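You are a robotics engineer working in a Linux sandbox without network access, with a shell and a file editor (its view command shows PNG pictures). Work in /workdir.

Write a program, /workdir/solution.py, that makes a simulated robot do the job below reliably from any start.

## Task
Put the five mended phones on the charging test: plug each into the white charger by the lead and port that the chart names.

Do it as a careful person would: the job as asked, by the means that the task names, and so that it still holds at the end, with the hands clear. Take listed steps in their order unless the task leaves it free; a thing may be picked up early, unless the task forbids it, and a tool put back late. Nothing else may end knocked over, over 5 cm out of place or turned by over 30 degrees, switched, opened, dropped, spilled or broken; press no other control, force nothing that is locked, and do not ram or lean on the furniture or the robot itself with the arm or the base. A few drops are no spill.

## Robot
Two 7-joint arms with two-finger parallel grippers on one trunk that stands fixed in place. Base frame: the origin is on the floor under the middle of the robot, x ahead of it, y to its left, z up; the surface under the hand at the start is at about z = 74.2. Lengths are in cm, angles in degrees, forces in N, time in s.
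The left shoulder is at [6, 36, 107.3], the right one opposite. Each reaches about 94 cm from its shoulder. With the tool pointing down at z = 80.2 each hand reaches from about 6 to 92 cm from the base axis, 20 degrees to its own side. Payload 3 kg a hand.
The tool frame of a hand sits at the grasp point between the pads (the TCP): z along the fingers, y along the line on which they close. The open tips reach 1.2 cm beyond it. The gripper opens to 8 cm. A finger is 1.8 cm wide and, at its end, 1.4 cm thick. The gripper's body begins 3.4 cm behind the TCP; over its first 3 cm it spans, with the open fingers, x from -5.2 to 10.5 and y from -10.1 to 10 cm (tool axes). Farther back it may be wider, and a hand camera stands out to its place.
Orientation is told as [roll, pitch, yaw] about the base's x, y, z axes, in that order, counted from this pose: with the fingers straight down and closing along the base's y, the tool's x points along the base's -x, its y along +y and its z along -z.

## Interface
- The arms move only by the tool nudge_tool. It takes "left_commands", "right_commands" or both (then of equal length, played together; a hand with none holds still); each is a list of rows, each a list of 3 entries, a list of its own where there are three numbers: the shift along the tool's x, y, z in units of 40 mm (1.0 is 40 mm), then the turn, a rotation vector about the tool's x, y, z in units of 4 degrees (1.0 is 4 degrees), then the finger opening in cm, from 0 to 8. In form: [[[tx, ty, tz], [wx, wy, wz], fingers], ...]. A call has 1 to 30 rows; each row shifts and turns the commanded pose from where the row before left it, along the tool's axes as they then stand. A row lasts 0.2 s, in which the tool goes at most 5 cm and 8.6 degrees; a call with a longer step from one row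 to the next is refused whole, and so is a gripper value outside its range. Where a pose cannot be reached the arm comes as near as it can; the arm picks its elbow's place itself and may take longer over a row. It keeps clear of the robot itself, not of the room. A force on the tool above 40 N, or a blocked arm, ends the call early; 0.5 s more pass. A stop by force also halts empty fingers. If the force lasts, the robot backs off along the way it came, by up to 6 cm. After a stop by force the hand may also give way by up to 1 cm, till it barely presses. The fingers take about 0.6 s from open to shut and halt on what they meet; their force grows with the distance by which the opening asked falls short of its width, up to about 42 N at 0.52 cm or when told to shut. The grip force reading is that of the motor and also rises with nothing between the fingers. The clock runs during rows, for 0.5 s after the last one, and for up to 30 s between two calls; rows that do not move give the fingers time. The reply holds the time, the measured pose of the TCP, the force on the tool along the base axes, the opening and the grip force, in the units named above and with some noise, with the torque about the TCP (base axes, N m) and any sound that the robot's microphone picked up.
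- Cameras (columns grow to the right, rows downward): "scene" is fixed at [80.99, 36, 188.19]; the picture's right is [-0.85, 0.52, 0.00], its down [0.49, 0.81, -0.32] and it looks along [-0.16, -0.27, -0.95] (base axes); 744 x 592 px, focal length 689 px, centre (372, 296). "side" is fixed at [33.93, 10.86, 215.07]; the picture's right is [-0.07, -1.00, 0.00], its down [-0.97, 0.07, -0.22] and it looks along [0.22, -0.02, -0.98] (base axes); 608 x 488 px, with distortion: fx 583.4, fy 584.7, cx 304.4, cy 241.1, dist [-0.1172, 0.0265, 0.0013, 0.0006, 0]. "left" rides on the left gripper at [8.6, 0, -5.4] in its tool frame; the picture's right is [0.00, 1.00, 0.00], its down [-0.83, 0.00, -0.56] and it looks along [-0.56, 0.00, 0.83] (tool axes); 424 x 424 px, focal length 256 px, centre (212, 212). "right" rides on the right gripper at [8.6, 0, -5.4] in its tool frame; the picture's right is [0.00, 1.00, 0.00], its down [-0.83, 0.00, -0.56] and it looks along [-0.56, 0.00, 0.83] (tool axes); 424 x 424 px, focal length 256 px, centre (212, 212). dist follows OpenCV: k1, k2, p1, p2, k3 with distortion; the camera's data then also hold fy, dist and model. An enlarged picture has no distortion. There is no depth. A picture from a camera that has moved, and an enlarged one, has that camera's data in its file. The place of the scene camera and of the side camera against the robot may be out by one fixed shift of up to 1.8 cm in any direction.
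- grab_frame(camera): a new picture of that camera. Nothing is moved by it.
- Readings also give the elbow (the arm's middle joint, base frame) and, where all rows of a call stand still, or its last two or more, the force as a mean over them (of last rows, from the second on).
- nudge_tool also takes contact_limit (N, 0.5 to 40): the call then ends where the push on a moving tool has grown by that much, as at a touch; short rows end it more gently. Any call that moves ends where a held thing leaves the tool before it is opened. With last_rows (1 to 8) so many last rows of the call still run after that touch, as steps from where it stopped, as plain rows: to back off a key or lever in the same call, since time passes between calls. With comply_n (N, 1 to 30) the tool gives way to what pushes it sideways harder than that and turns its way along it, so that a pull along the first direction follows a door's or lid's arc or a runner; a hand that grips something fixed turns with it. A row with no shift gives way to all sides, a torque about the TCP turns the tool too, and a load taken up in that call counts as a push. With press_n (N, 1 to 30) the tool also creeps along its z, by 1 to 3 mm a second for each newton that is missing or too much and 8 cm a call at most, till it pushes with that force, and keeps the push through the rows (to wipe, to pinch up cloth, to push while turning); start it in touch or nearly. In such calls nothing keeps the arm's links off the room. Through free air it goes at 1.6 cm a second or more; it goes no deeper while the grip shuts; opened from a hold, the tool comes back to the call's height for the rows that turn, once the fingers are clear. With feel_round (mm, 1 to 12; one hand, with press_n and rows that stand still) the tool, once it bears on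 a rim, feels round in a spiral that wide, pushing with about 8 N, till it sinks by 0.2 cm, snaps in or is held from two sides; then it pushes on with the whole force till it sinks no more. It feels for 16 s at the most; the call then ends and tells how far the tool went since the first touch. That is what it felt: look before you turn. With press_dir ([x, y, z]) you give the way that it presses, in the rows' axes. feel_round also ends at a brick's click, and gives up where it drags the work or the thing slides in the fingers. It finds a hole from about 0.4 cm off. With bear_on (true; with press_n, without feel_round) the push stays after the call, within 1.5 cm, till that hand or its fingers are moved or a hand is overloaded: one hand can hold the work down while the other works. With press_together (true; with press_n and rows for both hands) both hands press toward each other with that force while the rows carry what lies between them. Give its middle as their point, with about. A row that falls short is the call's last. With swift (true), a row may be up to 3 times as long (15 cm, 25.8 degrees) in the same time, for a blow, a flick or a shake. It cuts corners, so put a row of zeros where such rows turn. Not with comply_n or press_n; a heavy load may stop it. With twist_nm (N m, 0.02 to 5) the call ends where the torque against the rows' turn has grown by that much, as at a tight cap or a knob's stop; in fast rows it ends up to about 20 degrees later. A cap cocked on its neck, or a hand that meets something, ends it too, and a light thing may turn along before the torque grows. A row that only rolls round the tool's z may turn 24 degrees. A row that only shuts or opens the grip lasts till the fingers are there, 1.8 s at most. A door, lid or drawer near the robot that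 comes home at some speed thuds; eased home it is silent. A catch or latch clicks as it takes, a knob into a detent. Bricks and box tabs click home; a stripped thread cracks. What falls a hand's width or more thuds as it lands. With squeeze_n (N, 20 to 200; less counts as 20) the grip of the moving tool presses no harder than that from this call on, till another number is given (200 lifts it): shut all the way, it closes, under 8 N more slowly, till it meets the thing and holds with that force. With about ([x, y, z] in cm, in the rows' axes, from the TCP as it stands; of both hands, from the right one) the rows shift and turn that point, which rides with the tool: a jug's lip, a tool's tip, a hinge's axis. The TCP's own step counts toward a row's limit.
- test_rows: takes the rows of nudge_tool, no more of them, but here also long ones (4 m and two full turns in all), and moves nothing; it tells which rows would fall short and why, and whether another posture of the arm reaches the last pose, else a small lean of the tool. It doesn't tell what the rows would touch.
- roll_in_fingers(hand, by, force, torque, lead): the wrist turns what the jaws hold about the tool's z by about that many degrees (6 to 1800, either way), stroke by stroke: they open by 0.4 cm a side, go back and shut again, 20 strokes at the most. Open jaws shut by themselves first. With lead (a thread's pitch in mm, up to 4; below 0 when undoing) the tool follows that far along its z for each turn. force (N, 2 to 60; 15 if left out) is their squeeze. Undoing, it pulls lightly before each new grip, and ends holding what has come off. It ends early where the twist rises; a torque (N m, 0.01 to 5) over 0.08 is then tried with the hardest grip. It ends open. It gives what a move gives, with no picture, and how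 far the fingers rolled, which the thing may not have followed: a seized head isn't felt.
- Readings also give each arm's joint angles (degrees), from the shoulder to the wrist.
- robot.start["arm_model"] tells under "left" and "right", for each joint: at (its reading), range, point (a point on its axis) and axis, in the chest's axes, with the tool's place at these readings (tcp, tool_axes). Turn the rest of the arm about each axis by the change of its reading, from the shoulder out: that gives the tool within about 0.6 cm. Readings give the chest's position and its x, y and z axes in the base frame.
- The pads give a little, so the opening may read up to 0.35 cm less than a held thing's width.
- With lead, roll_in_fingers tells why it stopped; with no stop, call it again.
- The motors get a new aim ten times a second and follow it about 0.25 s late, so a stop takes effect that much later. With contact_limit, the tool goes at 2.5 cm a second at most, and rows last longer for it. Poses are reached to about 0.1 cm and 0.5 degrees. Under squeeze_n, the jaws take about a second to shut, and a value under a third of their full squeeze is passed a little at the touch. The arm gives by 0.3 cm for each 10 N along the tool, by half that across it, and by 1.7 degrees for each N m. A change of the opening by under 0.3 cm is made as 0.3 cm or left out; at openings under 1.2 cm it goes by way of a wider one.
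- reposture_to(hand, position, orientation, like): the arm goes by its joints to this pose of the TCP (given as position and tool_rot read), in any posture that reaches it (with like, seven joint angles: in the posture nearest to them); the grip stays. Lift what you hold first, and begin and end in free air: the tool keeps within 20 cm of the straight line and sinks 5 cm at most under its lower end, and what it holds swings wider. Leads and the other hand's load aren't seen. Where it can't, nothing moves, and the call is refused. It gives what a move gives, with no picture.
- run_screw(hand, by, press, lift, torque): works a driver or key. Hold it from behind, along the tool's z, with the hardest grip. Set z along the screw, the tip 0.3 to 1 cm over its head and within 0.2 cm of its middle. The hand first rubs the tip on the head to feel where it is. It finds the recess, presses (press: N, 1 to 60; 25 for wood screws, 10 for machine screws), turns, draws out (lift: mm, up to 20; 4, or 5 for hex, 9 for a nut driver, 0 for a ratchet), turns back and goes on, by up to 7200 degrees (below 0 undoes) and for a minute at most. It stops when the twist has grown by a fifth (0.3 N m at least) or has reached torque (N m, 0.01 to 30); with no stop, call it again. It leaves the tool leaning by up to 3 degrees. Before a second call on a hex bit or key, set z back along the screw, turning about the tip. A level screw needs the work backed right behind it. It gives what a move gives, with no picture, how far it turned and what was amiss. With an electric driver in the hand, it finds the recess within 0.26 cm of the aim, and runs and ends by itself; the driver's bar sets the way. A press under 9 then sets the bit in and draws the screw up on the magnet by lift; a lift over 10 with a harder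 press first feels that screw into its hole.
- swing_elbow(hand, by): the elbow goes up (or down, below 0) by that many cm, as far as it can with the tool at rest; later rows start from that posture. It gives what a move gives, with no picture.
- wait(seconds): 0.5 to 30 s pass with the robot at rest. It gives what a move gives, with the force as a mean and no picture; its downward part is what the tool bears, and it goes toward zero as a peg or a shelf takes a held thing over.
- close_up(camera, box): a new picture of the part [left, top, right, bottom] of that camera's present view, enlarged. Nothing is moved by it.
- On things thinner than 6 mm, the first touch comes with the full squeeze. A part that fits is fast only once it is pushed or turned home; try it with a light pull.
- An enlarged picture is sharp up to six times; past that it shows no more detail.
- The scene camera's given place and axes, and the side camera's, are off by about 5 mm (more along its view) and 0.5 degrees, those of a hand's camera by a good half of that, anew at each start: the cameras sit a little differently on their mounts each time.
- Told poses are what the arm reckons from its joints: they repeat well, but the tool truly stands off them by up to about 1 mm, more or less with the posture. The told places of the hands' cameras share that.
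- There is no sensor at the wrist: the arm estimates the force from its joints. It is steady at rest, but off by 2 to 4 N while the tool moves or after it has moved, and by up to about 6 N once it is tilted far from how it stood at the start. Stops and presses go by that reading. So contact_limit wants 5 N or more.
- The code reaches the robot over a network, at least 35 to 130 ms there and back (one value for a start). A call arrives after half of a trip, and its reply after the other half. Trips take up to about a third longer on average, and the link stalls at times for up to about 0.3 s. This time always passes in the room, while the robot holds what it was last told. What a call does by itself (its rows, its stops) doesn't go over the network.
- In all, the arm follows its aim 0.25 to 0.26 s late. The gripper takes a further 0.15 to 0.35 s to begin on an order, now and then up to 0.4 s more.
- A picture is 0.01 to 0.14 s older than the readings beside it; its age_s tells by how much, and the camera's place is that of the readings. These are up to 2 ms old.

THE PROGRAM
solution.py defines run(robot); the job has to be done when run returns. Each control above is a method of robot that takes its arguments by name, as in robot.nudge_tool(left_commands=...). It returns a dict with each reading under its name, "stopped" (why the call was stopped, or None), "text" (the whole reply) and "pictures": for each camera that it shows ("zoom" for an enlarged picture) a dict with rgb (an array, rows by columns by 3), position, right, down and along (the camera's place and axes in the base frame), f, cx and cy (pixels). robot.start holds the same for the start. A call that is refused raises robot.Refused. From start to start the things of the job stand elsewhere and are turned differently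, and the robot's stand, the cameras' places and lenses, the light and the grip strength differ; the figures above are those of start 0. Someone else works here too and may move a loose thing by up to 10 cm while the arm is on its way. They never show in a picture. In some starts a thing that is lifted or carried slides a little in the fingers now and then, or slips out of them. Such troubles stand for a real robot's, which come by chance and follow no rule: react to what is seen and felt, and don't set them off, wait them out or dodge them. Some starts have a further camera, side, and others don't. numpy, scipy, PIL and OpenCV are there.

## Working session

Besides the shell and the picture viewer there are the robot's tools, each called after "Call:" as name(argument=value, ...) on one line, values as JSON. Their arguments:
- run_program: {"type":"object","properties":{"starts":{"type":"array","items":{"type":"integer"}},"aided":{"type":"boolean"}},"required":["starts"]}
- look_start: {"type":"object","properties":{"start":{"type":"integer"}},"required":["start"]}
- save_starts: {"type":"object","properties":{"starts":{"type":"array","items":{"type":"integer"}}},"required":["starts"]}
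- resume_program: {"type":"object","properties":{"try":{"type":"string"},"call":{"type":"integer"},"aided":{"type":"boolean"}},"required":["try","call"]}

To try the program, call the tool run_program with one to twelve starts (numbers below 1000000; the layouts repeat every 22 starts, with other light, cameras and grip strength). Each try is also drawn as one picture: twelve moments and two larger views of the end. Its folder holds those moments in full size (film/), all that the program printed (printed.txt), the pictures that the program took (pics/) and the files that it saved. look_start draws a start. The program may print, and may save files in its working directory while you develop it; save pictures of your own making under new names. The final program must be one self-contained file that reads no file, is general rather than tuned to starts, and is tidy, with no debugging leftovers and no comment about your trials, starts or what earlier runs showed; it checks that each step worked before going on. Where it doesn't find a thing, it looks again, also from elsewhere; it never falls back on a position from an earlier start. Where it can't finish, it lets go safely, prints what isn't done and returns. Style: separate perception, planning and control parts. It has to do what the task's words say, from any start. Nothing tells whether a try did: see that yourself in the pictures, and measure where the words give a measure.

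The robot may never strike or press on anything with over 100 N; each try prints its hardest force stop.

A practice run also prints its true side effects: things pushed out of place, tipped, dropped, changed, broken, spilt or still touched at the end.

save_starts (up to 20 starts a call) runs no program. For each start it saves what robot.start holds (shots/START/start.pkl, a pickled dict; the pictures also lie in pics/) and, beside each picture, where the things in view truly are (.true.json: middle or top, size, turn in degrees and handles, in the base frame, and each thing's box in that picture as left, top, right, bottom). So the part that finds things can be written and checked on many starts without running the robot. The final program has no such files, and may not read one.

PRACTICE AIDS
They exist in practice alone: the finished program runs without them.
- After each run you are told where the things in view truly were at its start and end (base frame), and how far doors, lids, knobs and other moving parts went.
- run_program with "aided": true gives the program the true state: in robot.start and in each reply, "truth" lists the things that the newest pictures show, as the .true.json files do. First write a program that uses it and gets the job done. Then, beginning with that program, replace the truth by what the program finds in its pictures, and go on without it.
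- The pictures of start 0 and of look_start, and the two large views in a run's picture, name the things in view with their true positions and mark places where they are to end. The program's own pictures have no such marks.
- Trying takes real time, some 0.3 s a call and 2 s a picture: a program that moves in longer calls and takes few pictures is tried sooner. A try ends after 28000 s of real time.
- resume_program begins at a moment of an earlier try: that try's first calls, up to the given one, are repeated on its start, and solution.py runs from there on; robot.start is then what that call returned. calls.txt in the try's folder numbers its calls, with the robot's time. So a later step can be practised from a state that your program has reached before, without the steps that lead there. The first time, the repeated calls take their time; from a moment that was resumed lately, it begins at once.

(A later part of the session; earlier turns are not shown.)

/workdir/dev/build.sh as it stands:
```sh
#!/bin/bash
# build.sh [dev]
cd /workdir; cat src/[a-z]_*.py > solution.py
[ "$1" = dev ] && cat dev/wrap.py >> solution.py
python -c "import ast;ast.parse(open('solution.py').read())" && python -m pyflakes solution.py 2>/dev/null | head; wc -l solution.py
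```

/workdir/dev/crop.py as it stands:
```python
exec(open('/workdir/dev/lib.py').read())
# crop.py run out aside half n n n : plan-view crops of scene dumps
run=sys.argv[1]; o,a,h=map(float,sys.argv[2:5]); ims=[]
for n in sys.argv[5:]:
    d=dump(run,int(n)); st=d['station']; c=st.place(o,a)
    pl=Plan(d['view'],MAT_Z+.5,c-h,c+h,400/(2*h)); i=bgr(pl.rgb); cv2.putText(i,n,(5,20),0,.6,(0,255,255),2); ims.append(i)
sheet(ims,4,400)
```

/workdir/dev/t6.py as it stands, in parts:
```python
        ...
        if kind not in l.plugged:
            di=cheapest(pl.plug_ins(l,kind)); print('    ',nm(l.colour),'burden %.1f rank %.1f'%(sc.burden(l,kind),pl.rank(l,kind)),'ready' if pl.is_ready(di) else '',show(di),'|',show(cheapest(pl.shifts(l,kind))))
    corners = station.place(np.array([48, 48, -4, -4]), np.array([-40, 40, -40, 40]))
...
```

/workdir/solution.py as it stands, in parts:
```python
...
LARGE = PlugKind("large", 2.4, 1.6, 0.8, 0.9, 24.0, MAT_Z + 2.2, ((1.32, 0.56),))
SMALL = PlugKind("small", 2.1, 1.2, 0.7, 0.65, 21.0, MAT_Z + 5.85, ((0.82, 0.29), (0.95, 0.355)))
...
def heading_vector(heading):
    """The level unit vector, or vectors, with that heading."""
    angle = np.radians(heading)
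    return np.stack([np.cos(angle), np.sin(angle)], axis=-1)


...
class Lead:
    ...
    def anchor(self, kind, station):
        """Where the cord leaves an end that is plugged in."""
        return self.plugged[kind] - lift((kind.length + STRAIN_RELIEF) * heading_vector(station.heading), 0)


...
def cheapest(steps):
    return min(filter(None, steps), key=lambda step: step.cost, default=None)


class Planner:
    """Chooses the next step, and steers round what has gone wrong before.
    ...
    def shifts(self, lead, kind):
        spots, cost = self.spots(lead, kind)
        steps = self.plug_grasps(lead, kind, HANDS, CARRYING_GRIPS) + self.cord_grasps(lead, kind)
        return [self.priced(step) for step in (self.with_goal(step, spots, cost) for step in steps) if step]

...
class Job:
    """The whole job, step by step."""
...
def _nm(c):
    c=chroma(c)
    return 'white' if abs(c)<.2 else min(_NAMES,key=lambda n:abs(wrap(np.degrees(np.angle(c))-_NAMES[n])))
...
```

```bash
cd /workdir; export OMP_NUM_THREADS=1; sed -i "s/'ready' if pl.is_ready(di) else ''/'curl',pl.curls[l]/" dev/t6.py; python dev/t6.py 024_start57:1 024_start57:9 024_start57:19 024_start57:23 024_start57:58 024_start54:37 024_start25:58 024_start39:81 024_start54:50
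```

```text
024_start57:1 7.4s 0.4s -> yellow r c9.6 cord0.0 p-15 t0 IN
     green burden 0.0 rank 18.0 curl -1.0 None | green l c15.6 cord6.0 p-15 t0 goal [24.  4.] 0
     red burden 0.0 rank 18.0 curl -1.0 red r c0.0 cord0.0 p-15 t0 IN | red l c9.4 cord0.0 p-15 t0 goal [16.  4.] 0
     yellow burden 0.0 rank 8.7 curl 1.0 yellow r c0.0 cord0.0 p-15 t0 IN | yellow r c9.2 cord0.0 p-15 t0 goal [14.  6.] 0
     white burden 0.0 rank 18.0 curl 1.0 white r c0.0 cord0.0 p-15 t0 IN | white r c8.9 cord0.0 p-15 t0 goal [16.  4.] 0
     blue burden 0.0 rank 18.0 curl 1.0 None | blue r c16.0 cord7.0 p0 t0 goal [25.  4.] 0
024_start57:9 7.2s 0.4s -> white r c20.0 cord0.0 p-15 t0 IN
     green burden 0.0 rank 18.0 curl -1.0 None | green l c15.7 cord6.0 p-15 t0 goal [24. 15.] 0
     white burden 0.0 rank 18.0 curl 1.0 white r c0.4 cord0.0 p-15 t0 IN | white r c10.4 cord0.0 p-15 t0 goal [ 16. -26.] 0
     blue burden 0.0 rank 18.0 curl 1.0 None | blue r c17.2 cord6.0 p0 t0 goal [25. 26.] 0
024_start57:19 6.6s 0.2s -> green r c18.9 cord0.0 p-15 t0 IN
     green burden 0.0 rank 16.4 curl 1.0 green r c0.0 cord0.0 p-15 t0 IN | green r c9.0 cord0.0 p-15 t0 goal [16. 15.] 0
     blue burden 0.0 rank 18.0 curl 1.0 None | blue r c16.5 cord7.0 p0 t0 goal [25. 15.] 0
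024_start57:23 5.9s 0.1s -> blue r c49.2 cord6.0 p0 t0 goal [ 24. -15.] 0
     blue burden 0.0 rank 18.0 curl 1.0 None | blue r c16.2 cord6.0 p0 t0 goal [ 24. -15.] 0
024_start57:58 3.3s 0.3s -> white l c0.4 cord0.0 p-15 t0 IN
     yellow burden 0.0 rank 0.0 curl 1.0 yellow l c33.4 cord0.0 p-15 t0 IN | yellow l c16.3 cord6.0 p0 t0 goal [27.  6.] -131
     white burden 0.0 rank 0.0 curl 1.0 white l c0.4 cord0.0 p-15 t0 IN | white l c11.0 cord0.0 p0 t0 goal [ 26. -19.] -104
024_start54:37 6.0s 0.0s -> green l c22.0 cord0.0 p-15 t0 IN
     green burden 0.0 rank 18.0 curl 1.0 green l c0.0 cord0.0 p-15 t0 IN | green l c9.5 cord0.0 p-15 t0 goal [16. 24.] 0
024_start25:58 5.3s 0.0s -> yellow l c0.0 cord0.0 p-15 t0 IN
     green burden 0.6 rank 0.0 curl -1.0 green r c0.4 cord0.0 p-15 t0 IN | green r c9.5 cord0.0 p-15 t0 goal [28. 18.] 110
     yellow burden 0.0 rank 0.0 curl 1.0 yellow l c0.0 cord0.0 p-15 t0 IN | yellow l c13.8 cord0.0 p0 t0 goal [33. -4.] -127
     white burden 0.0 rank 0.0 curl 1.0 white l c0.0 cord0.0 p-15 t0 IN | white l c10.5 cord0.0 p-15 t0 goal [ 20. -23.] -80
     blue burden 2.1 rank 0.0 curl 1.0 blue l c0.0 cord0.0 p-15 t0 IN | blue l c10.7 cord0.0 p-15 t0 goal [ 17. -23.] -75
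024_start39:81 3.2s 0.1s -> None
     green burden 0.0 rank 18.0 curl 1.0 None | None
024_start54:50 4.6s 0.0s -> green r c3.4 cord0.0 p-15 t0 IN
     green burden 0.0 rank 0.0 curl -1.0 green r c3.4 cord0.0 p-15 t0 IN | green r c9.0 cord0.0 p0 t0 goal [26. 19.] 100
     red burden 2.6 rank 0.0 curl -1.0 red r c0.4 cord0.0 p-15 t0 IN | red l c10.4 cord0.0 p-15 t0 goal [35.  7.] 140
     white burden 2.2 rank 0.0 curl 1.0 white l c0.0 cord0.0 p-15 t0 IN | white l c10.0 cord0.0 p-15 t0 goal [ 30. -16.] -121
     blue burden 1.3 rank 0.0 curl 1.0 blue r c0.4 cord0.0 p-15 t0 IN | blue r c12.2 cord0.0 p-15 t0 goal [ 13. -25.] -71
```

View /workdir/v/t.png

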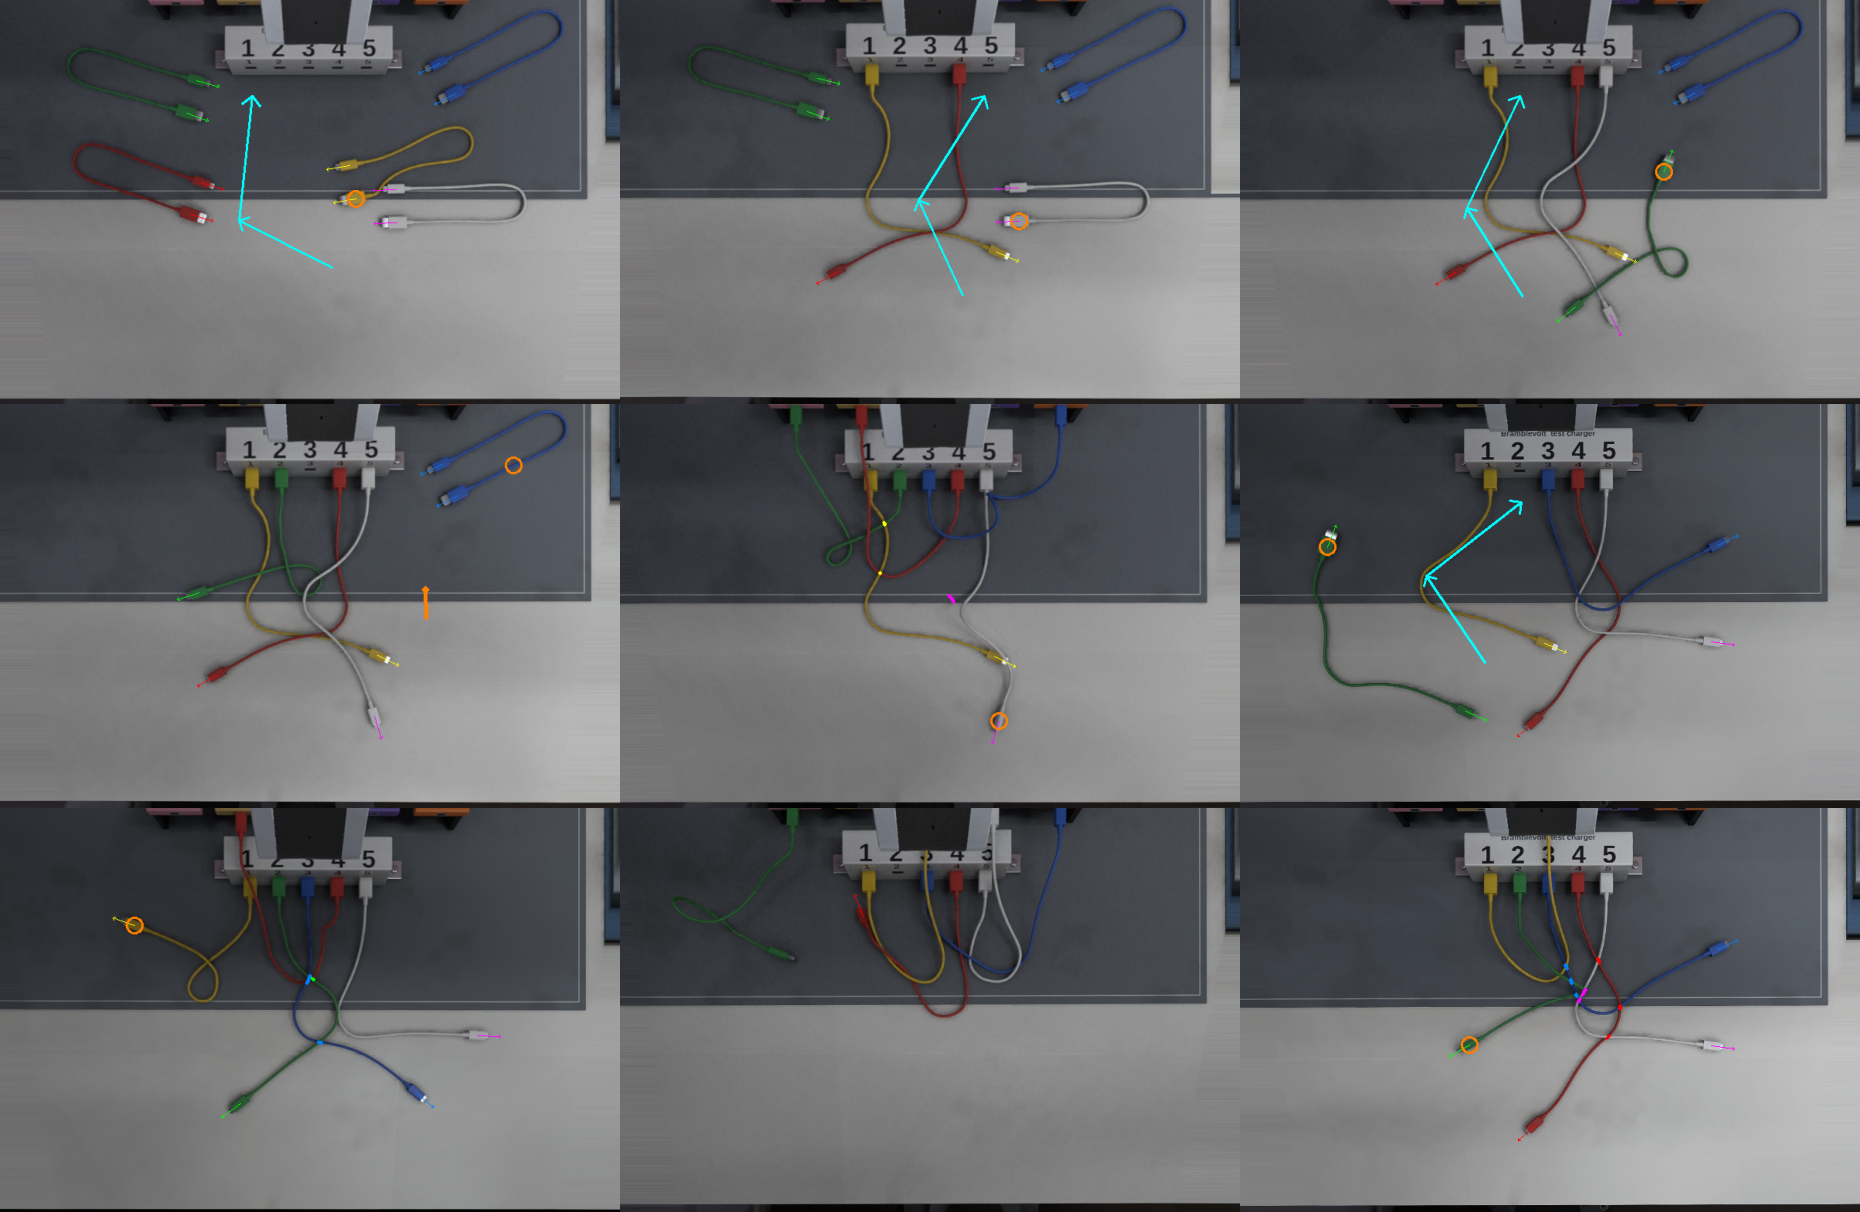

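```bash
cd /workdir; dev/build.sh dev; echo 'Job.check_plugs=lambda s,k: True' >> solution.py; python dev/mkres.py 024_start57 64 6
```

```text
2039 solution.py
call 730
```

Call:
resume_program(try="024_start57", call=730, aided=true)

```text
start 57: the program ran to its end; ended at 1786 s after 189 calls; force stops 0; side effects: none; picture: runs/030_start57/film.png
truly, at the start (base frame, cm): green lead middle [70.3, 23.6, 74.4]; large green plug middle [65.3, 14.4, 74.6], turned 164.0 degrees; oval green plug middle [69.6, 13.2, 74.5], turned 164.0 degrees; red lead middle [57.6, 22.9, 74.4]; large red plug middle [52.1, 14.0, 74.4], turned 161.0 degrees; small red plug middle [56.3, 12.6, 74.5], turned 161.0 degrees; yellow lead middle [59.9, -15.6, 74.4]; large yellow plug middle [54.2, -6.6, 74.6], turned 11.0 degrees; oval yellow plug middle [58.5, -5.8, 74.5], turned 11.0 degrees; white lead middle [53.6, -22.2, 74.3]; large white plug middle [51.2, -12.0, 74.4], turned 1.0 degrees; small white plug middle [55.5, -12.0, 74.5], turned 2.0 degrees; blue lead middle [74.4, -27.6, 74.4]; large blue plug middle [67.7, -19.5, 74.6], turned 27.0 degrees; oval blue plug middle [71.7, -17.5, 74.5], turned 27.0 degrees; main board middle [62.5, -44.3, 75.6], turned -90.0 degrees
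truly, at the end (base frame, cm): green lead middle [64.5, 9.5, 76.5]; large green plug middle [69.7, 2.6, 76.4], turned 90.0 degrees; oval green plug middle [75.5, 14.2, 80.0], turned 90.0 degrees; red lead middle [63.5, 2.9, 76.4]; large red plug middle [69.7, -4.6, 76.4], turned -90.0 degrees; small red plug middle [75.4, 6.7, 80.0], turned -90.0 degrees; yellow lead middle [63.6, -0.4, 76.4]; large yellow plug middle [69.7, 6.2, 76.4], turned -90.0 degrees; oval yellow plug middle [75.5, -1.0, 80.0], turned -90.0 degrees; white lead middle [54.8, -8.8, 76.0]; large white plug middle [69.7, -8.2, 76.4], turned -90.0 degrees; small white plug middle [43.5, -17.5, 74.6], turned -57.0 degrees; blue lead middle [66.4, -9.2, 76.9]; large blue plug middle [69.7, -1.0, 76.4], turned -90.0 degrees; oval blue plug middle [75.4, -16.1, 80.0], turned -90.0 degrees
Trying again: the plug stood on its edge
Trying again: the plug stood on its edge
Trying again: the plug stood on its edge
Not done: the small plug of the lead for phone 4 from the left.
```

```bash
cd /workdir; R=$(ls runs | tail -1); cut -c1-180 runs/$R/log.txt; python dev/crop.py $R 24 -12 16 $(ls runs/$R | grep scene.pkl | cut -c2-4); rm -rf runs/$R/pics; dev/build.sh dev; python dev/mkres.py 024_start54 50 10
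```

```text
[22 1520s] SCENE d001 wS(37,-9,161|0.79) cpu2.7
[22 1520s] STEP white small left cost 0.4 cord 0.0 at [37.19, -9.18] pitch/turn/head -15.0 0.0 161 goal None way []
[24 1529s]   swing left [-25.0, -53.0, 37.0, 164.0, 32.0, 67.0, -14.0] 0.08 []
[28 1537s]   aim d002 err [-0.17, 0.03] -1 z 74.6 tilt 90
[32 1545s]   grip 0.61 37.0
[32 1545s] TIP_OVER
[38 1558s] TROUBLE the plug stood on its edge
[55 1573s] SCENE d003 wS(38,-9,166|0.79) cpu2.9
[55 1573s] STEP white small left cost 13.4 cord 2.0 at [33.62, -10.14] pitch/turn/head 0.0 0.0 164 goal ([28.5, -7.5], -135) way []
[59 1585s]   aim d004
[63 1593s]   grip 0.18 37.1
[83 1617s] SCENE d005 wS(33,-13,-163|0.73) cpu2.3
[83 1617s] STEP white small left cost 6.0 cord 0.0 at [33.23, -13.37] pitch/turn/head -15.0 0.0 -163 goal None way []
[86 1627s]   aim d006 err [-0.12, -0.15] 3 z 74.6 tilt 90
[90 1635s]   grip 0.61 36.9
[90 1635s] TIP_OVER
[96 1647s] TROUBLE the plug stood on its edge
[113 1661s] SCENE d007 wS(33,-14,-158|0.65) cpu2.5
[113 1661s] STEP white small left cost 16.22 cord 2.0 at [29.27, -12.73] pitch/turn/head 0.0 0.0 -165 goal ([28.5, -7.5], -135) way []
[116 1671s]   aim d008
[120 1679s]   grip 0.22 37.6
[140 1703s] SCENE d009 wS(33,-14,-163|0.71) cpu2.5
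[140 1703s] STEP white small left cost 19.51 cord 2.0 at [29.51, -12.65] pitch/turn/head 0.0 0.0 -170 goal ([26.9, -8.8], -125) way []
[143 1713s]   aim d010
[146 1719s]   sink 0.07
[147 1721s]   grip 0.22 37.2
[167 1744s] SCENE d011 wS(31,-16,-148|0.70) cpu2.4
[167 1744s] STEP white small left cost 9.0 cord 0.0 at [31.18, -15.96] pitch/turn/head -15.0 0.0 -148 goal None way []
[170 1754s]   aim d012 err [-0.41, 0.05] 2 z 74.6 tilt 90
[174 1762s]   grip 0.61 36.8
[174 1762s] TIP_OVER
[180 1774s] TROUBLE the plug stood on its edge
[186 1786s] END real 130 cpu 19 elbow 18.4
2039 solution.py
call 583
```

View /workdir/v/t.png

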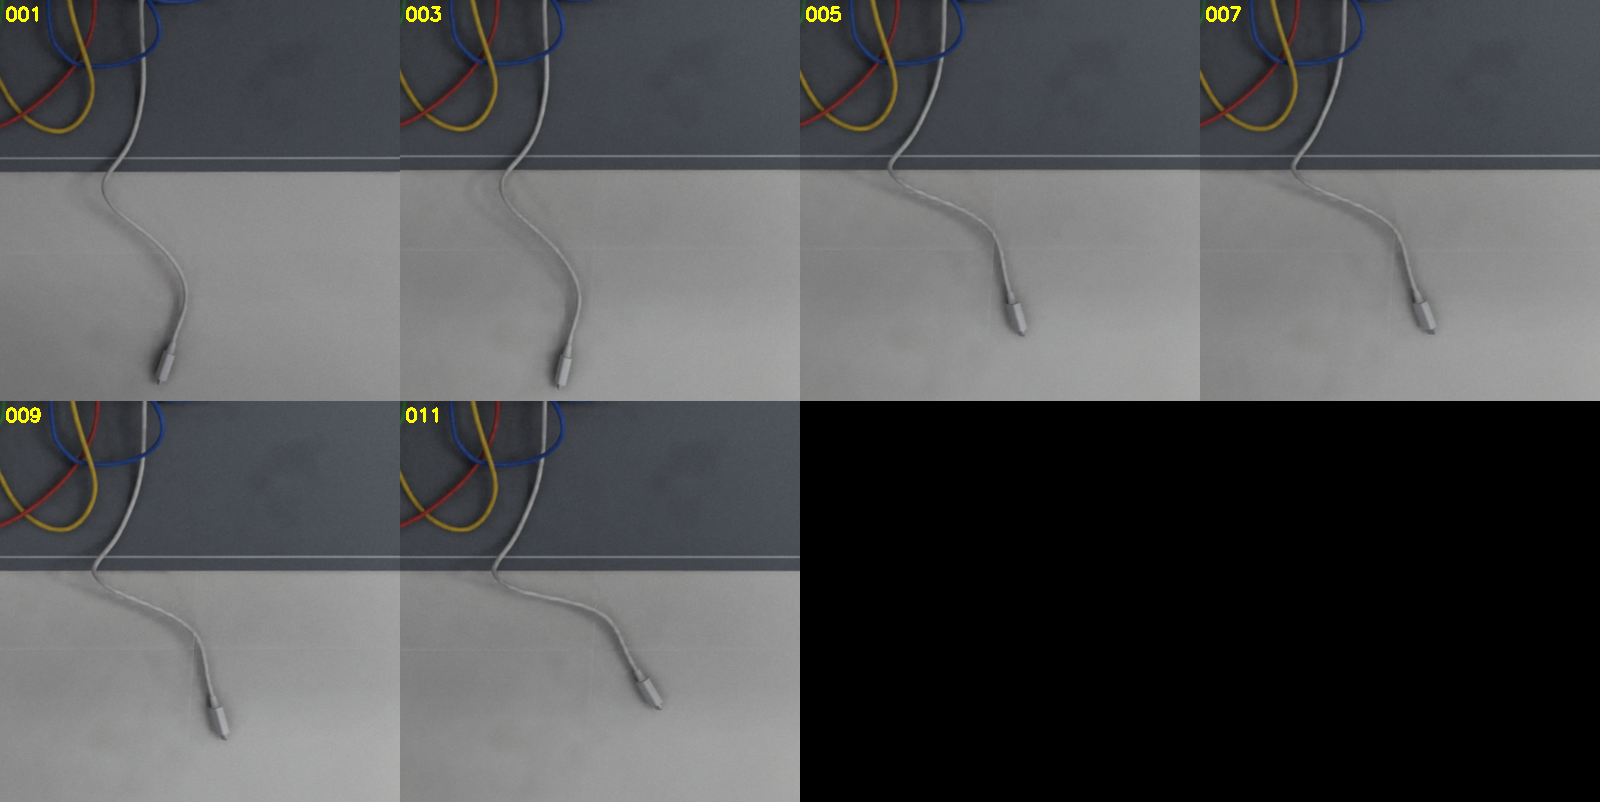

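Call:
resume_program(try="024_start54", call=583, aided=true)

```text
start 54: the program ran to its end; ended at 1898 s after 335 calls; force stops 0; side effects: none; picture: runs/031_start54/film.png
truly, at the start (base frame, cm): green lead middle [63.7, 27.2, 74.4]; large green plug middle [62.6, 16.8, 74.6], turned -174.0 degrees; oval green plug middle [67.0, 17.3, 74.5], turned -174.0 degrees; red lead middle [60.2, 12.2, 74.6]; large red plug middle [58.6, 2.4, 74.6], turned 172.0 degrees; small red plug middle [63.0, 1.9, 74.5], turned 172.0 degrees; yellow lead middle [54.8, 0.1, 74.4]; large yellow plug middle [54.7, 10.6, 74.6], turned -12.0 degrees; oval yellow plug middle [59.0, 9.7, 74.5], turned -12.0 degrees; white lead middle [62.6, -22.0, 74.4]; large white plug middle [55.6, -14.5, 74.6], turned 30.0 degrees; small white plug middle [59.2, -12.1, 74.5], turned 31.0 degrees; blue lead middle [66.7, -28.1, 74.5]; large blue plug middle [61.0, -19.3, 74.6], turned 20.0 degrees; oval blue plug middle [65.2, -17.7, 74.5], turned 23.0 degrees; main board middle [57.5, -44.3, 75.6], turned -90.0 degrees
truly, at the end (base frame, cm): green lead middle [51.6, 7.1, 75.9]; large green plug middle [64.7, 2.6, 76.4], turned 90.0 degrees; oval green plug middle [47.5, 20.3, 74.6], turned 162.0 degrees; red lead middle [58.1, 1.6, 77.0]; large red plug middle [64.7, -4.6, 76.4], turned -90.0 degrees; small red plug middle [70.3, 6.7, 80.0], turned -91.0 degrees; yellow lead middle [58.4, 0.9, 76.7]; large yellow plug middle [64.7, 6.2, 76.4], turned -90.0 degrees; oval yellow plug middle [70.4, -1.0, 80.0], turned -90.0 degrees; white lead middle [58.8, -11.1, 76.5]; large white plug middle [64.7, -8.2, 76.4], turned -90.0 degrees; small white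 plug middle [70.4, -8.6, 80.1], turned -90.0 degrees; blue lead middle [58.8, -10.3, 76.5]; large blue plug middle [64.7, -1.0, 76.4], turned -90.0 degrees; oval blue plug middle [70.4, -16.2, 80.0], turned -90.0 degrees
Trying again: the plug stood on its edge
Trying again: the plug stood on its edge
Trying again: the plug stood on its edge
Trying again: the plug stood on its edge
Trying again: the plug stood on its edge
Not done: the small plug of the lead for phone 1 from the left.
```

```bash
cd /workdir; R=031_start54; rm -rf runs/$R/pics; grep -E "STEP|SCENE|grip|TROUBLE" runs/$R/log.txt | cut -c1-150; python dev/crop.py $R 21 9 15 $(ls runs/$R | grep scene.pkl | cut -c2-4)
```

```text
[22 1367s] SCENE d001 gS(27,10,120|0.85) rS(37,2,133|0.99) wS(27,-21,-96|0.79) bS(14,-22,-65|0.97) cpu5.1
[32 1382s] STEP green small right cost 3.0 cord 0.0 at [26.75, 10.47] pitch/turn/head -15.0 0.0 120 goal None way []
[38 1393s]   grip 0.61 35.9
[44 1406s] TROUBLE the plug stood on its edge
[61 1419s] SCENE d008 gS(26,11,118|0.92) rS(37,2,133|0.99) wS(27,-21,-97|0.78) bS(14,-22,-65|0.97) cpu5.2
[61 1419s] STEP green small right cost 18.0 cord 0.0 at [26.17, 10.63] pitch/turn/head -15.0 0.0 118 goal None way []
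[67 1438s]   grip 0.62 36.2
[73 1451s] TROUBLE the plug stood on its edge
[90 1464s] SCENE d010 gS(26,11,120|0.88) rS(37,2,132|0.99) wS(27,-21,-97|0.81) bS(14,-22,-65|0.97) cpu5.3
[90 1464s] STEP blue small right cost 24.59 cord 0.0 at [14.46, -21.56] pitch/turn/head -15.0 0.0 -65 goal None way []
[96 1482s]   grip 1.08 35.9
[129 1533s] SCENE d015 gS(26,11,120|0.88) rS(37,2,133|0.99) wS(27,-21,-98|0.81) cpu4.3
[129 1533s] STEP white small left cost 19.88 cord 0.0 at [26.93, -20.73] pitch/turn/head -15.0 0.0 -98 goal None way []
[137 1557s]   grip 1.08 35.8
[166 1610s] SCENE d019 gS(26,11,120|0.88) rS(37,2,133|0.99) cpu3.8
[166 1610s] STEP red small right cost 0.4 cord 0.0 at [36.86, 2.01] pitch/turn/head -15.0 0.0 133 goal None way []
[174 1634s]   grip 1.08 36.1
[204 1689s] SCENE d023 gS(26,10,130|0.89) cpu3.1
[204 1689s] STEP green small right cost 26.94 cord 7.0 at [20.39, 2.94] pitch/turn/head 0.0 0.0 121 goal ([24.0, 10.5], 100) way []
[210 1706s]   grip 0.21 35.6
[230 1736s] SCENE d025 gS(27,20,100|0.89) !ERR 0.3 53 cpu2.9
[230 1736s] STEP green small right cost 6.0 cord 0.0 at [26.77, 19.64] pitch/turn/head -15.0 0.0 100 goal None way []
[236 1753s]   grip 0.6 36.0
[242 1765s] TROUBLE the plug stood on its edge
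[259 1778s] SCENE d027 gS(27,21,102|0.89) !ERR 0.3 16 cpu2.8
[259 1778s] STEP green small right cost 14.91 cord 2.0 at [25.7, 16.83] pitch/turn/head 0.0 0.0 107 goal ([22.8, 15.6], 90) way []
[265 1794s]   grip 0.18 36.2
[285 1817s] SCENE d029 gS(23,21,85|0.89) cpu3.0
[285 1817s] STEP green small right cost 9.0 cord 0.0 at [23.33, 20.53] pitch/turn/head -15.0 0.0 85 goal None way []
[291 1833s]   grip 0.61 36.0
[297 1846s] TROUBLE the plug stood on its edge
[314 1858s] SCENE d031 gS(24,21,85|0.89) cpu2.9
[314 1858s] STEP green small right cost 24.0 cord 0.0 at [23.51, 20.69] pitch/turn/head -15.0 0.0 85 goal None way []
[320 1874s]   grip 0.6 36.0
[326 1887s] TROUBLE the plug stood on its edge
```

View /workdir/v/t.png

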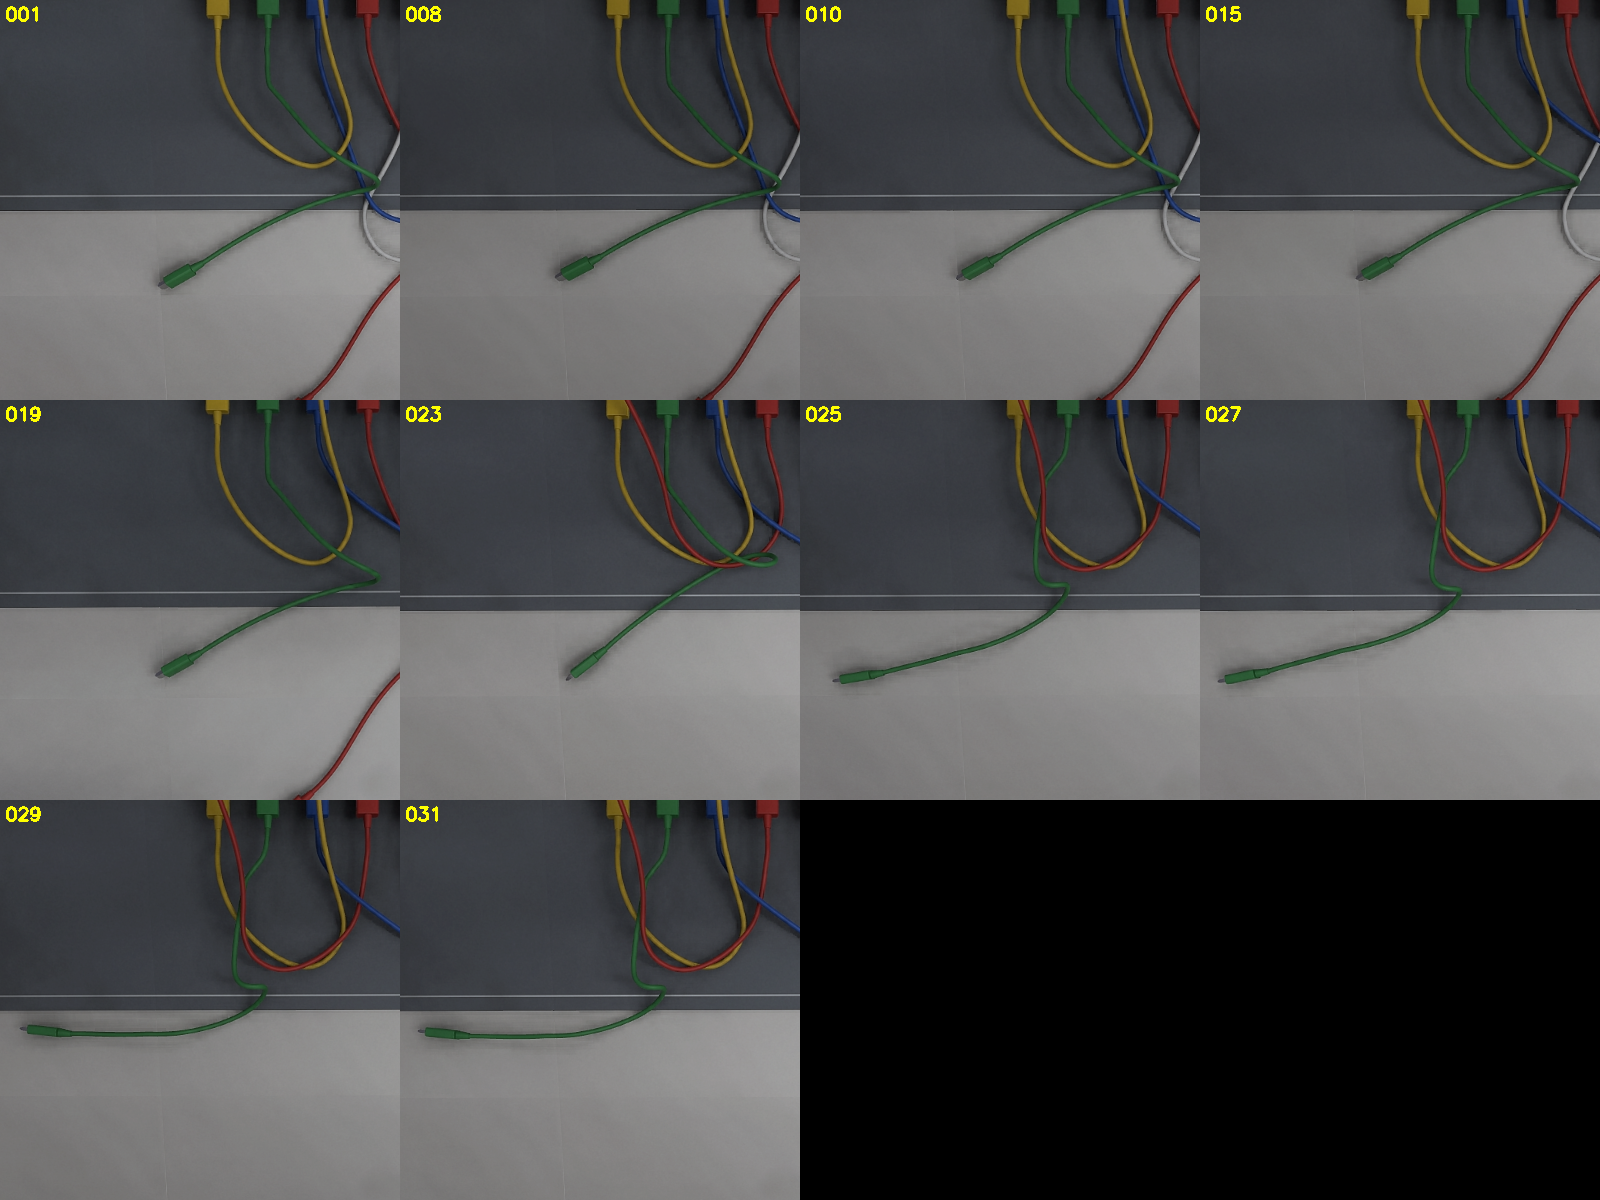

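```bash
cd /workdir; cat > dev/x_tip.py <<'E'

_K=[0]
def _ch(self,scene,station,leads,kind,busy):
    _CH0(self,scene,station,leads,kind,busy)
    lead=[l for l in leads if _nm(l.colour)==_COL][0]
    if _K[0]>=len(_PLAN): return None
    sg,swing,bend=_PLAN[_K[0]]; self.curls[lead]=sg
    a=lead.anchor(LARGE,station)[:2]; h1=180+swing; h2=h1+sg*bend
    xy=a+14*heading_vector(h1)+16*heading_vector(h2)
    self.spots=lambda l,k:(np.array([[*xy,h2]]),np.zeros(1))
    self.loops=[]
    r=cheapest(self.shifts(lead,SMALL)); del self.spots
    if r: _K[0]+=1
    return r
_CH0=Planner.choose; Planner.choose=_ch
Job.check_plugs=lambda s,k: True
Planner.note=lambda *a,**k: None
E
dev/build.sh dev; cat dev/x_tip.py >> solution.py; echo "_COL='white'; _PLAN=[(1,10,90),(1,10,130),(1,40,130),(1,-20,30),(-1,0,60)]" >> solution.py; python dev/mkres.py 024_start57 64 6
```

```text
2039 solution.py
call 730
```

Call:
resume_program(try="024_start57", call=730, aided=true)

```text
start 57: the program ran to its end; ended at 1814 s after 242 calls; force stops 0; side effects: none; picture: runs/032_start57/film.png
truly, at the start (base frame, cm): green lead middle [70.3, 23.6, 74.4]; large green plug middle [65.3, 14.4, 74.6], turned 164.0 degrees; oval green plug middle [69.6, 13.2, 74.5], turned 164.0 degrees; red lead middle [57.6, 22.9, 74.4]; large red plug middle [52.1, 14.0, 74.4], turned 161.0 degrees; small red plug middle [56.3, 12.6, 74.5], turned 161.0 degrees; yellow lead middle [59.9, -15.6, 74.4]; large yellow plug middle [54.2, -6.6, 74.6], turned 11.0 degrees; oval yellow plug middle [58.5, -5.8, 74.5], turned 11.0 degrees; white lead middle [53.6, -22.2, 74.3]; large white plug middle [51.2, -12.0, 74.4], turned 1.0 degrees; small white plug middle [55.5,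 -12.0, 74.5], turned 2.0 degrees; blue lead middle [74.4, -27.6, 74.4]; large blue plug middle [67.7, -19.5, 74.6], turned 27.0 degrees; oval blue plug middle [71.7, -17.5, 74.5], turned 27.0 degrees; main board middle [62.5, -44.3, 75.6], turned -90.0 degrees
truly, at the end (base frame, cm): green lead middle [64.5, 9.5, 76.5]; large green plug middle [69.7, 2.6, 76.4], turned 90.0 degrees; oval green plug middle [75.5, 14.2, 80.0], turned 90.0 degrees; red lead middle [63.5, 2.9, 76.4]; large red plug middle [69.7, -4.6, 76.4], turned -90.0 degrees; small red plug middle [75.4, 6.7, 80.0], turned -90.0 degrees; yellow lead middle [63.6, -0.5, 76.4]; large yellow plug middle [69.7, 6.2, 76.4], turned -90.0 degrees; oval yellow plug middle [75.5, -1.0, 80.0], turned -90.0 degrees; white lead middle [55.4, -4.2, 76.2]; large white plug middle [69.7, -8.2, 76.4], turned -90.0 degrees; small white plug middle [45.6, 4.5, 74.4], turned -152.0 degrees; blue lead middle [66.4, -9.2, 76.9]; large blue plug middle [69.7, -1.0, 76.4], turned -90.0 degrees; oval blue plug middle [75.4, -16.1, 80.0], turned -90.0 degrees
Not done: the small plug of the lead for phone 4 from the left.
```

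```bash
cd /workdir; R=$(ls runs | tail -1); grep -E "STEP|SCENE|grip|TROUBLE|aim" runs/$R/log.txt | cut -c1-150; python dev/crop.py $R 22 -12 18 $(ls runs/$R | grep scene.pkl | cut -c2-4 | head -8); cp v/t.png v/t1.png; rm -rf runs/$R/pics; dev/build.sh dev;  cat dev/x_tip.py >> solution.py; echo "_COL='green'; _PLAN=[(1,-30,40),(1,-20,80),(1,-30,120)]" >> solution.py; python dev/mkres.py 024_start54 50 4
```

```text
[22 1520s] SCENE d001 wS(37,-9,161|0.79) cpu3.0
[22 1520s] STEP white small left cost 9.11 cord 0.0 at [37.23, -9.14] pitch/turn/head -15.0 0.0 161 goal ([19.8, -24.9], -80) way []
[28 1537s]   aim d002 err [-0.19, 0.04] -1 z 74.6 tilt 90
[32 1546s]   grip 0.61 37.2
[53 1575s] SCENE d003 wS(-) !true [ 19.6 -25.6] z74.8 t90 cpu3.2
[65 1585s] SCENE d004 wS(22,-11,86|0.51) !ERR 14.7 6 cpu3.0
[65 1585s] STEP white small right cost 41.14 cord 6.0 at [19.88, -18.8] pitch/turn/head -15.0 0.0 129 goal ([11.9, -17.4], -10) way []
[69 1598s]   aim d005
[73 1607s]   grip 0.18 37.5
[93 1635s] SCENE d006 wS(14,-23,-87|1.00) cpu3.5
[93 1635s] STEP white small left cost 8.9 cord 0.0 at [13.56, -22.59] pitch/turn/head -15.0 0.0 -87 goal ([37.2, -4.9], -170) way []
[97 1650s]   aim d007 err [0.18, -0.02] 0 z 74.6 tilt 84
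[101 1658s]   grip 1.08 36.3
[122 1693s] SCENE d008 wS(34,-6,162|0.91) cpu3.4
[122 1693s] STEP white small right cost 8.65 cord 0.0 at [34.48, -5.76] pitch/turn/head -15.0 0.0 162 goal ([30.4, 6.6], 120) way []
[126 1708s]   aim d009 err [-0.07, -0.0] 1 z 74.3 tilt 90
[130 1716s]   grip 1.08 36.7
[150 1743s] SCENE d010 wS(30,5,118|0.95) cpu2.9
[163 1753s] SCENE d011 wS(30,5,117|0.94) cpu2.9
[176 1765s] SCENE d012 wS(30,5,119|0.93) cpu2.9
[188 1772s] SCENE d013 wS(30,5,118|0.96) cpu1.9
[200 1778s] SCENE d014 wS(30,5,118|0.95) cpu3.2
[213 1789s] SCENE d015 wS(30,5,117|0.93) cpu3.0
[226 1800s] SCENE d016 wS(30,5,119|0.94) cpu3.0
[238 1808s] SCENE d017 wS(30,5,118|0.95) cpu2.0
2039 solution.py
call 583
```

Call:
resume_program(try="024_start54", call=583, aided=true)

```text
start 54: the program ran to its end; ended at 1563 s after 149 calls; force stops 0; side effects: none; picture: runs/033_start54/film.png
truly, at the start (base frame, cm): green lead middle [63.7, 27.2, 74.4]; large green plug middle [62.6, 16.8, 74.6], turned -174.0 degrees; oval green plug middle [67.0, 17.3, 74.5], turned -174.0 degrees; red lead middle [60.2, 12.2, 74.6]; large red plug middle [58.6, 2.4, 74.6], turned 172.0 degrees; small red plug middle [63.0, 1.9, 74.5], turned 172.0 degrees; yellow lead middle [54.8, 0.1, 74.4]; large yellow plug middle [54.7, 10.6, 74.6], turned -12.0 degrees; oval yellow plug middle [59.0, 9.7, 74.5], turned -12.0 degrees; white lead middle [62.6, -22.0, 74.4]; large white plug middle [55.6, -14.5, 74.6], turned 30.0 degrees; small white plug middle [59.2, -12.1, 74.5], turned 31.0 degrees; blue lead middle [66.7, -28.1, 74.5]; large blue plug middle [61.0, -19.3, 74.6], turned 20.0 degrees; oval blue plug middle [65.2, -17.7, 74.5], turned 23.0 degrees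; main board middle [57.5, -44.3, 75.6], turned -90.0 degrees
truly, at the end (base frame, cm): green lead middle [53.7, -3.4, 76.9]; large green plug middle [64.7, 2.6, 76.4], turned 90.0 degrees; oval green plug middle [40.7, -2.8, 74.6], turned 87.0 degrees; red lead middle [48.2, -6.3, 74.7]; large red plug middle [64.8, -4.6, 76.4], turned -90.0 degrees; small red plug middle [33.6, 1.2, 74.3], turned 44.0 degrees; yellow lead middle [58.4, 0.6, 76.8]; large yellow plug middle [64.7, 6.2, 76.4], turned -90.0 degrees; oval yellow plug middle [70.4, -1.0, 80.0], turned -90.0 degrees; white lead middle [50.1, -9.4, 74.9]; large white plug middle [64.6, -8.2, 76.5], turned -92.0 degrees; small white plug middle [44.3, -22.3, 74.3], turned 166.0 degrees; blue lead middle [53.1, -7.3, 74.8]; large blue plug middle [64.7, -1.0, 76.3], turned -90.0 degrees; oval blue plug middle [56.4, -21.1, 74.5], turned -157.0 degrees
Trying again: a move was stopped: stopped in row 8 (left hand): the force on the tool changed by as much as was asked; the commanded pose now lies on the row's line, as far along as the tool got
Not done: the small plug of the lead for phone 1 from the left.
Not done: the small plug of the lead for phone 2 from the left.
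Not done: the small plug of the lead for phone 4 from the left.
Not done: the small plug of the lead for phone 5 from the left.
```

```bash
cd /workdir; R=$(ls runs | tail -1); grep -E "STEP|SCENE|grip|TROUBLE|aim" runs/$R/log.txt | cut -c1-150; python dev/crop.py $R 22 0 18 $(ls runs/$R | grep scene.pkl | cut -c2-4 | head -4); rm -rf runs/$R/pics; python -c "
import cv2,numpy as np
cv2.imwrite('v/t.png',np.vstack([cv2.imread('v/t1.png'),cv2.imread('v/t.png')]))"
```

```text
[22 1367s] SCENE d001 gS(27,10,120|0.85) rS(37,2,133|0.99) wS(27,-21,-97|0.81) bS(14,-22,-64|0.97) cpu5.4
[22 1367s] STEP green small right cost 8.42 cord 0.0 at [26.75, 10.45] pitch/turn/head -15.0 0.0 120 goal ([36.3, 8.1], -170) way []
[24 1378s]   aim d002 err [-0.01, 0.04] 0 z 74.6 tilt 90
[28 1387s]   grip 0.61 36.2
[48 1413s] SCENE d003 gS(32,8,144|0.99) rS(37,2,133|0.99) wS(27,-21,-97|0.80) bS(14,-22,-65|0.97) cpu4.8
[48 1413s] STEP green small left cost 8.98 cord 0.0 at [32.44, 7.59] pitch/turn/head -15.0 0.0 144 goal ([29.8, -5.0], -120) way []
[54 1433s]   aim d004 err [0.03, 0.05] -1 z 74.5 tilt 90
[58 1442s]   grip 1.13 36.1
[79 1469s] SCENE d005 gS(30,-5,-161|0.99) rS(37,2,133|0.99) wS(27,-21,-97|0.83) bS(14,-22,-66|0.96) cpu5.4
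[79 1469s] STEP green small left cost 35.81 cord 10.0 at [18.34, -5.12] pitch/turn/head 0.0 0.0 157 goal ([20.9, 6.8], -90) way []
[83 1484s]   aim d006
[87 1492s]   grip 0.27 36.0
[88 1496s] TROUBLE a move was stopped: stopped in row 8 (left hand): the force on the tool changed by as much as was asked; the commanded pose now lie
[108 1518s] SCENE d007 gS(30,-2,174|0.98) rS(37,2,133|0.99) wS(26,-21,-103|0.82) bS(14,-20,-68|0.97) cpu5.5
[120 1529s] SCENE d008 gS(30,-2,173|0.86) rS(37,2,134|0.97) wS(-) !true [ 26.6 -21.2] z74.3 t90 bS(14,-20,-67|0.97) cpu4.9
[133 1542s] SCENE d009 gS(30,-2,177|0.99) rS(37,2,134|0.99) wS(27,-21,-103|0.80) bS(15,-20,-67|0.96) cpu6.0
[145 1554s] SCENE d010 gS(30,-2,174|0.98) rS(37,2,133|0.99) wS(27,-21,-104|0.85) bS(15,-20,-68|0.97) cpu4.2
```

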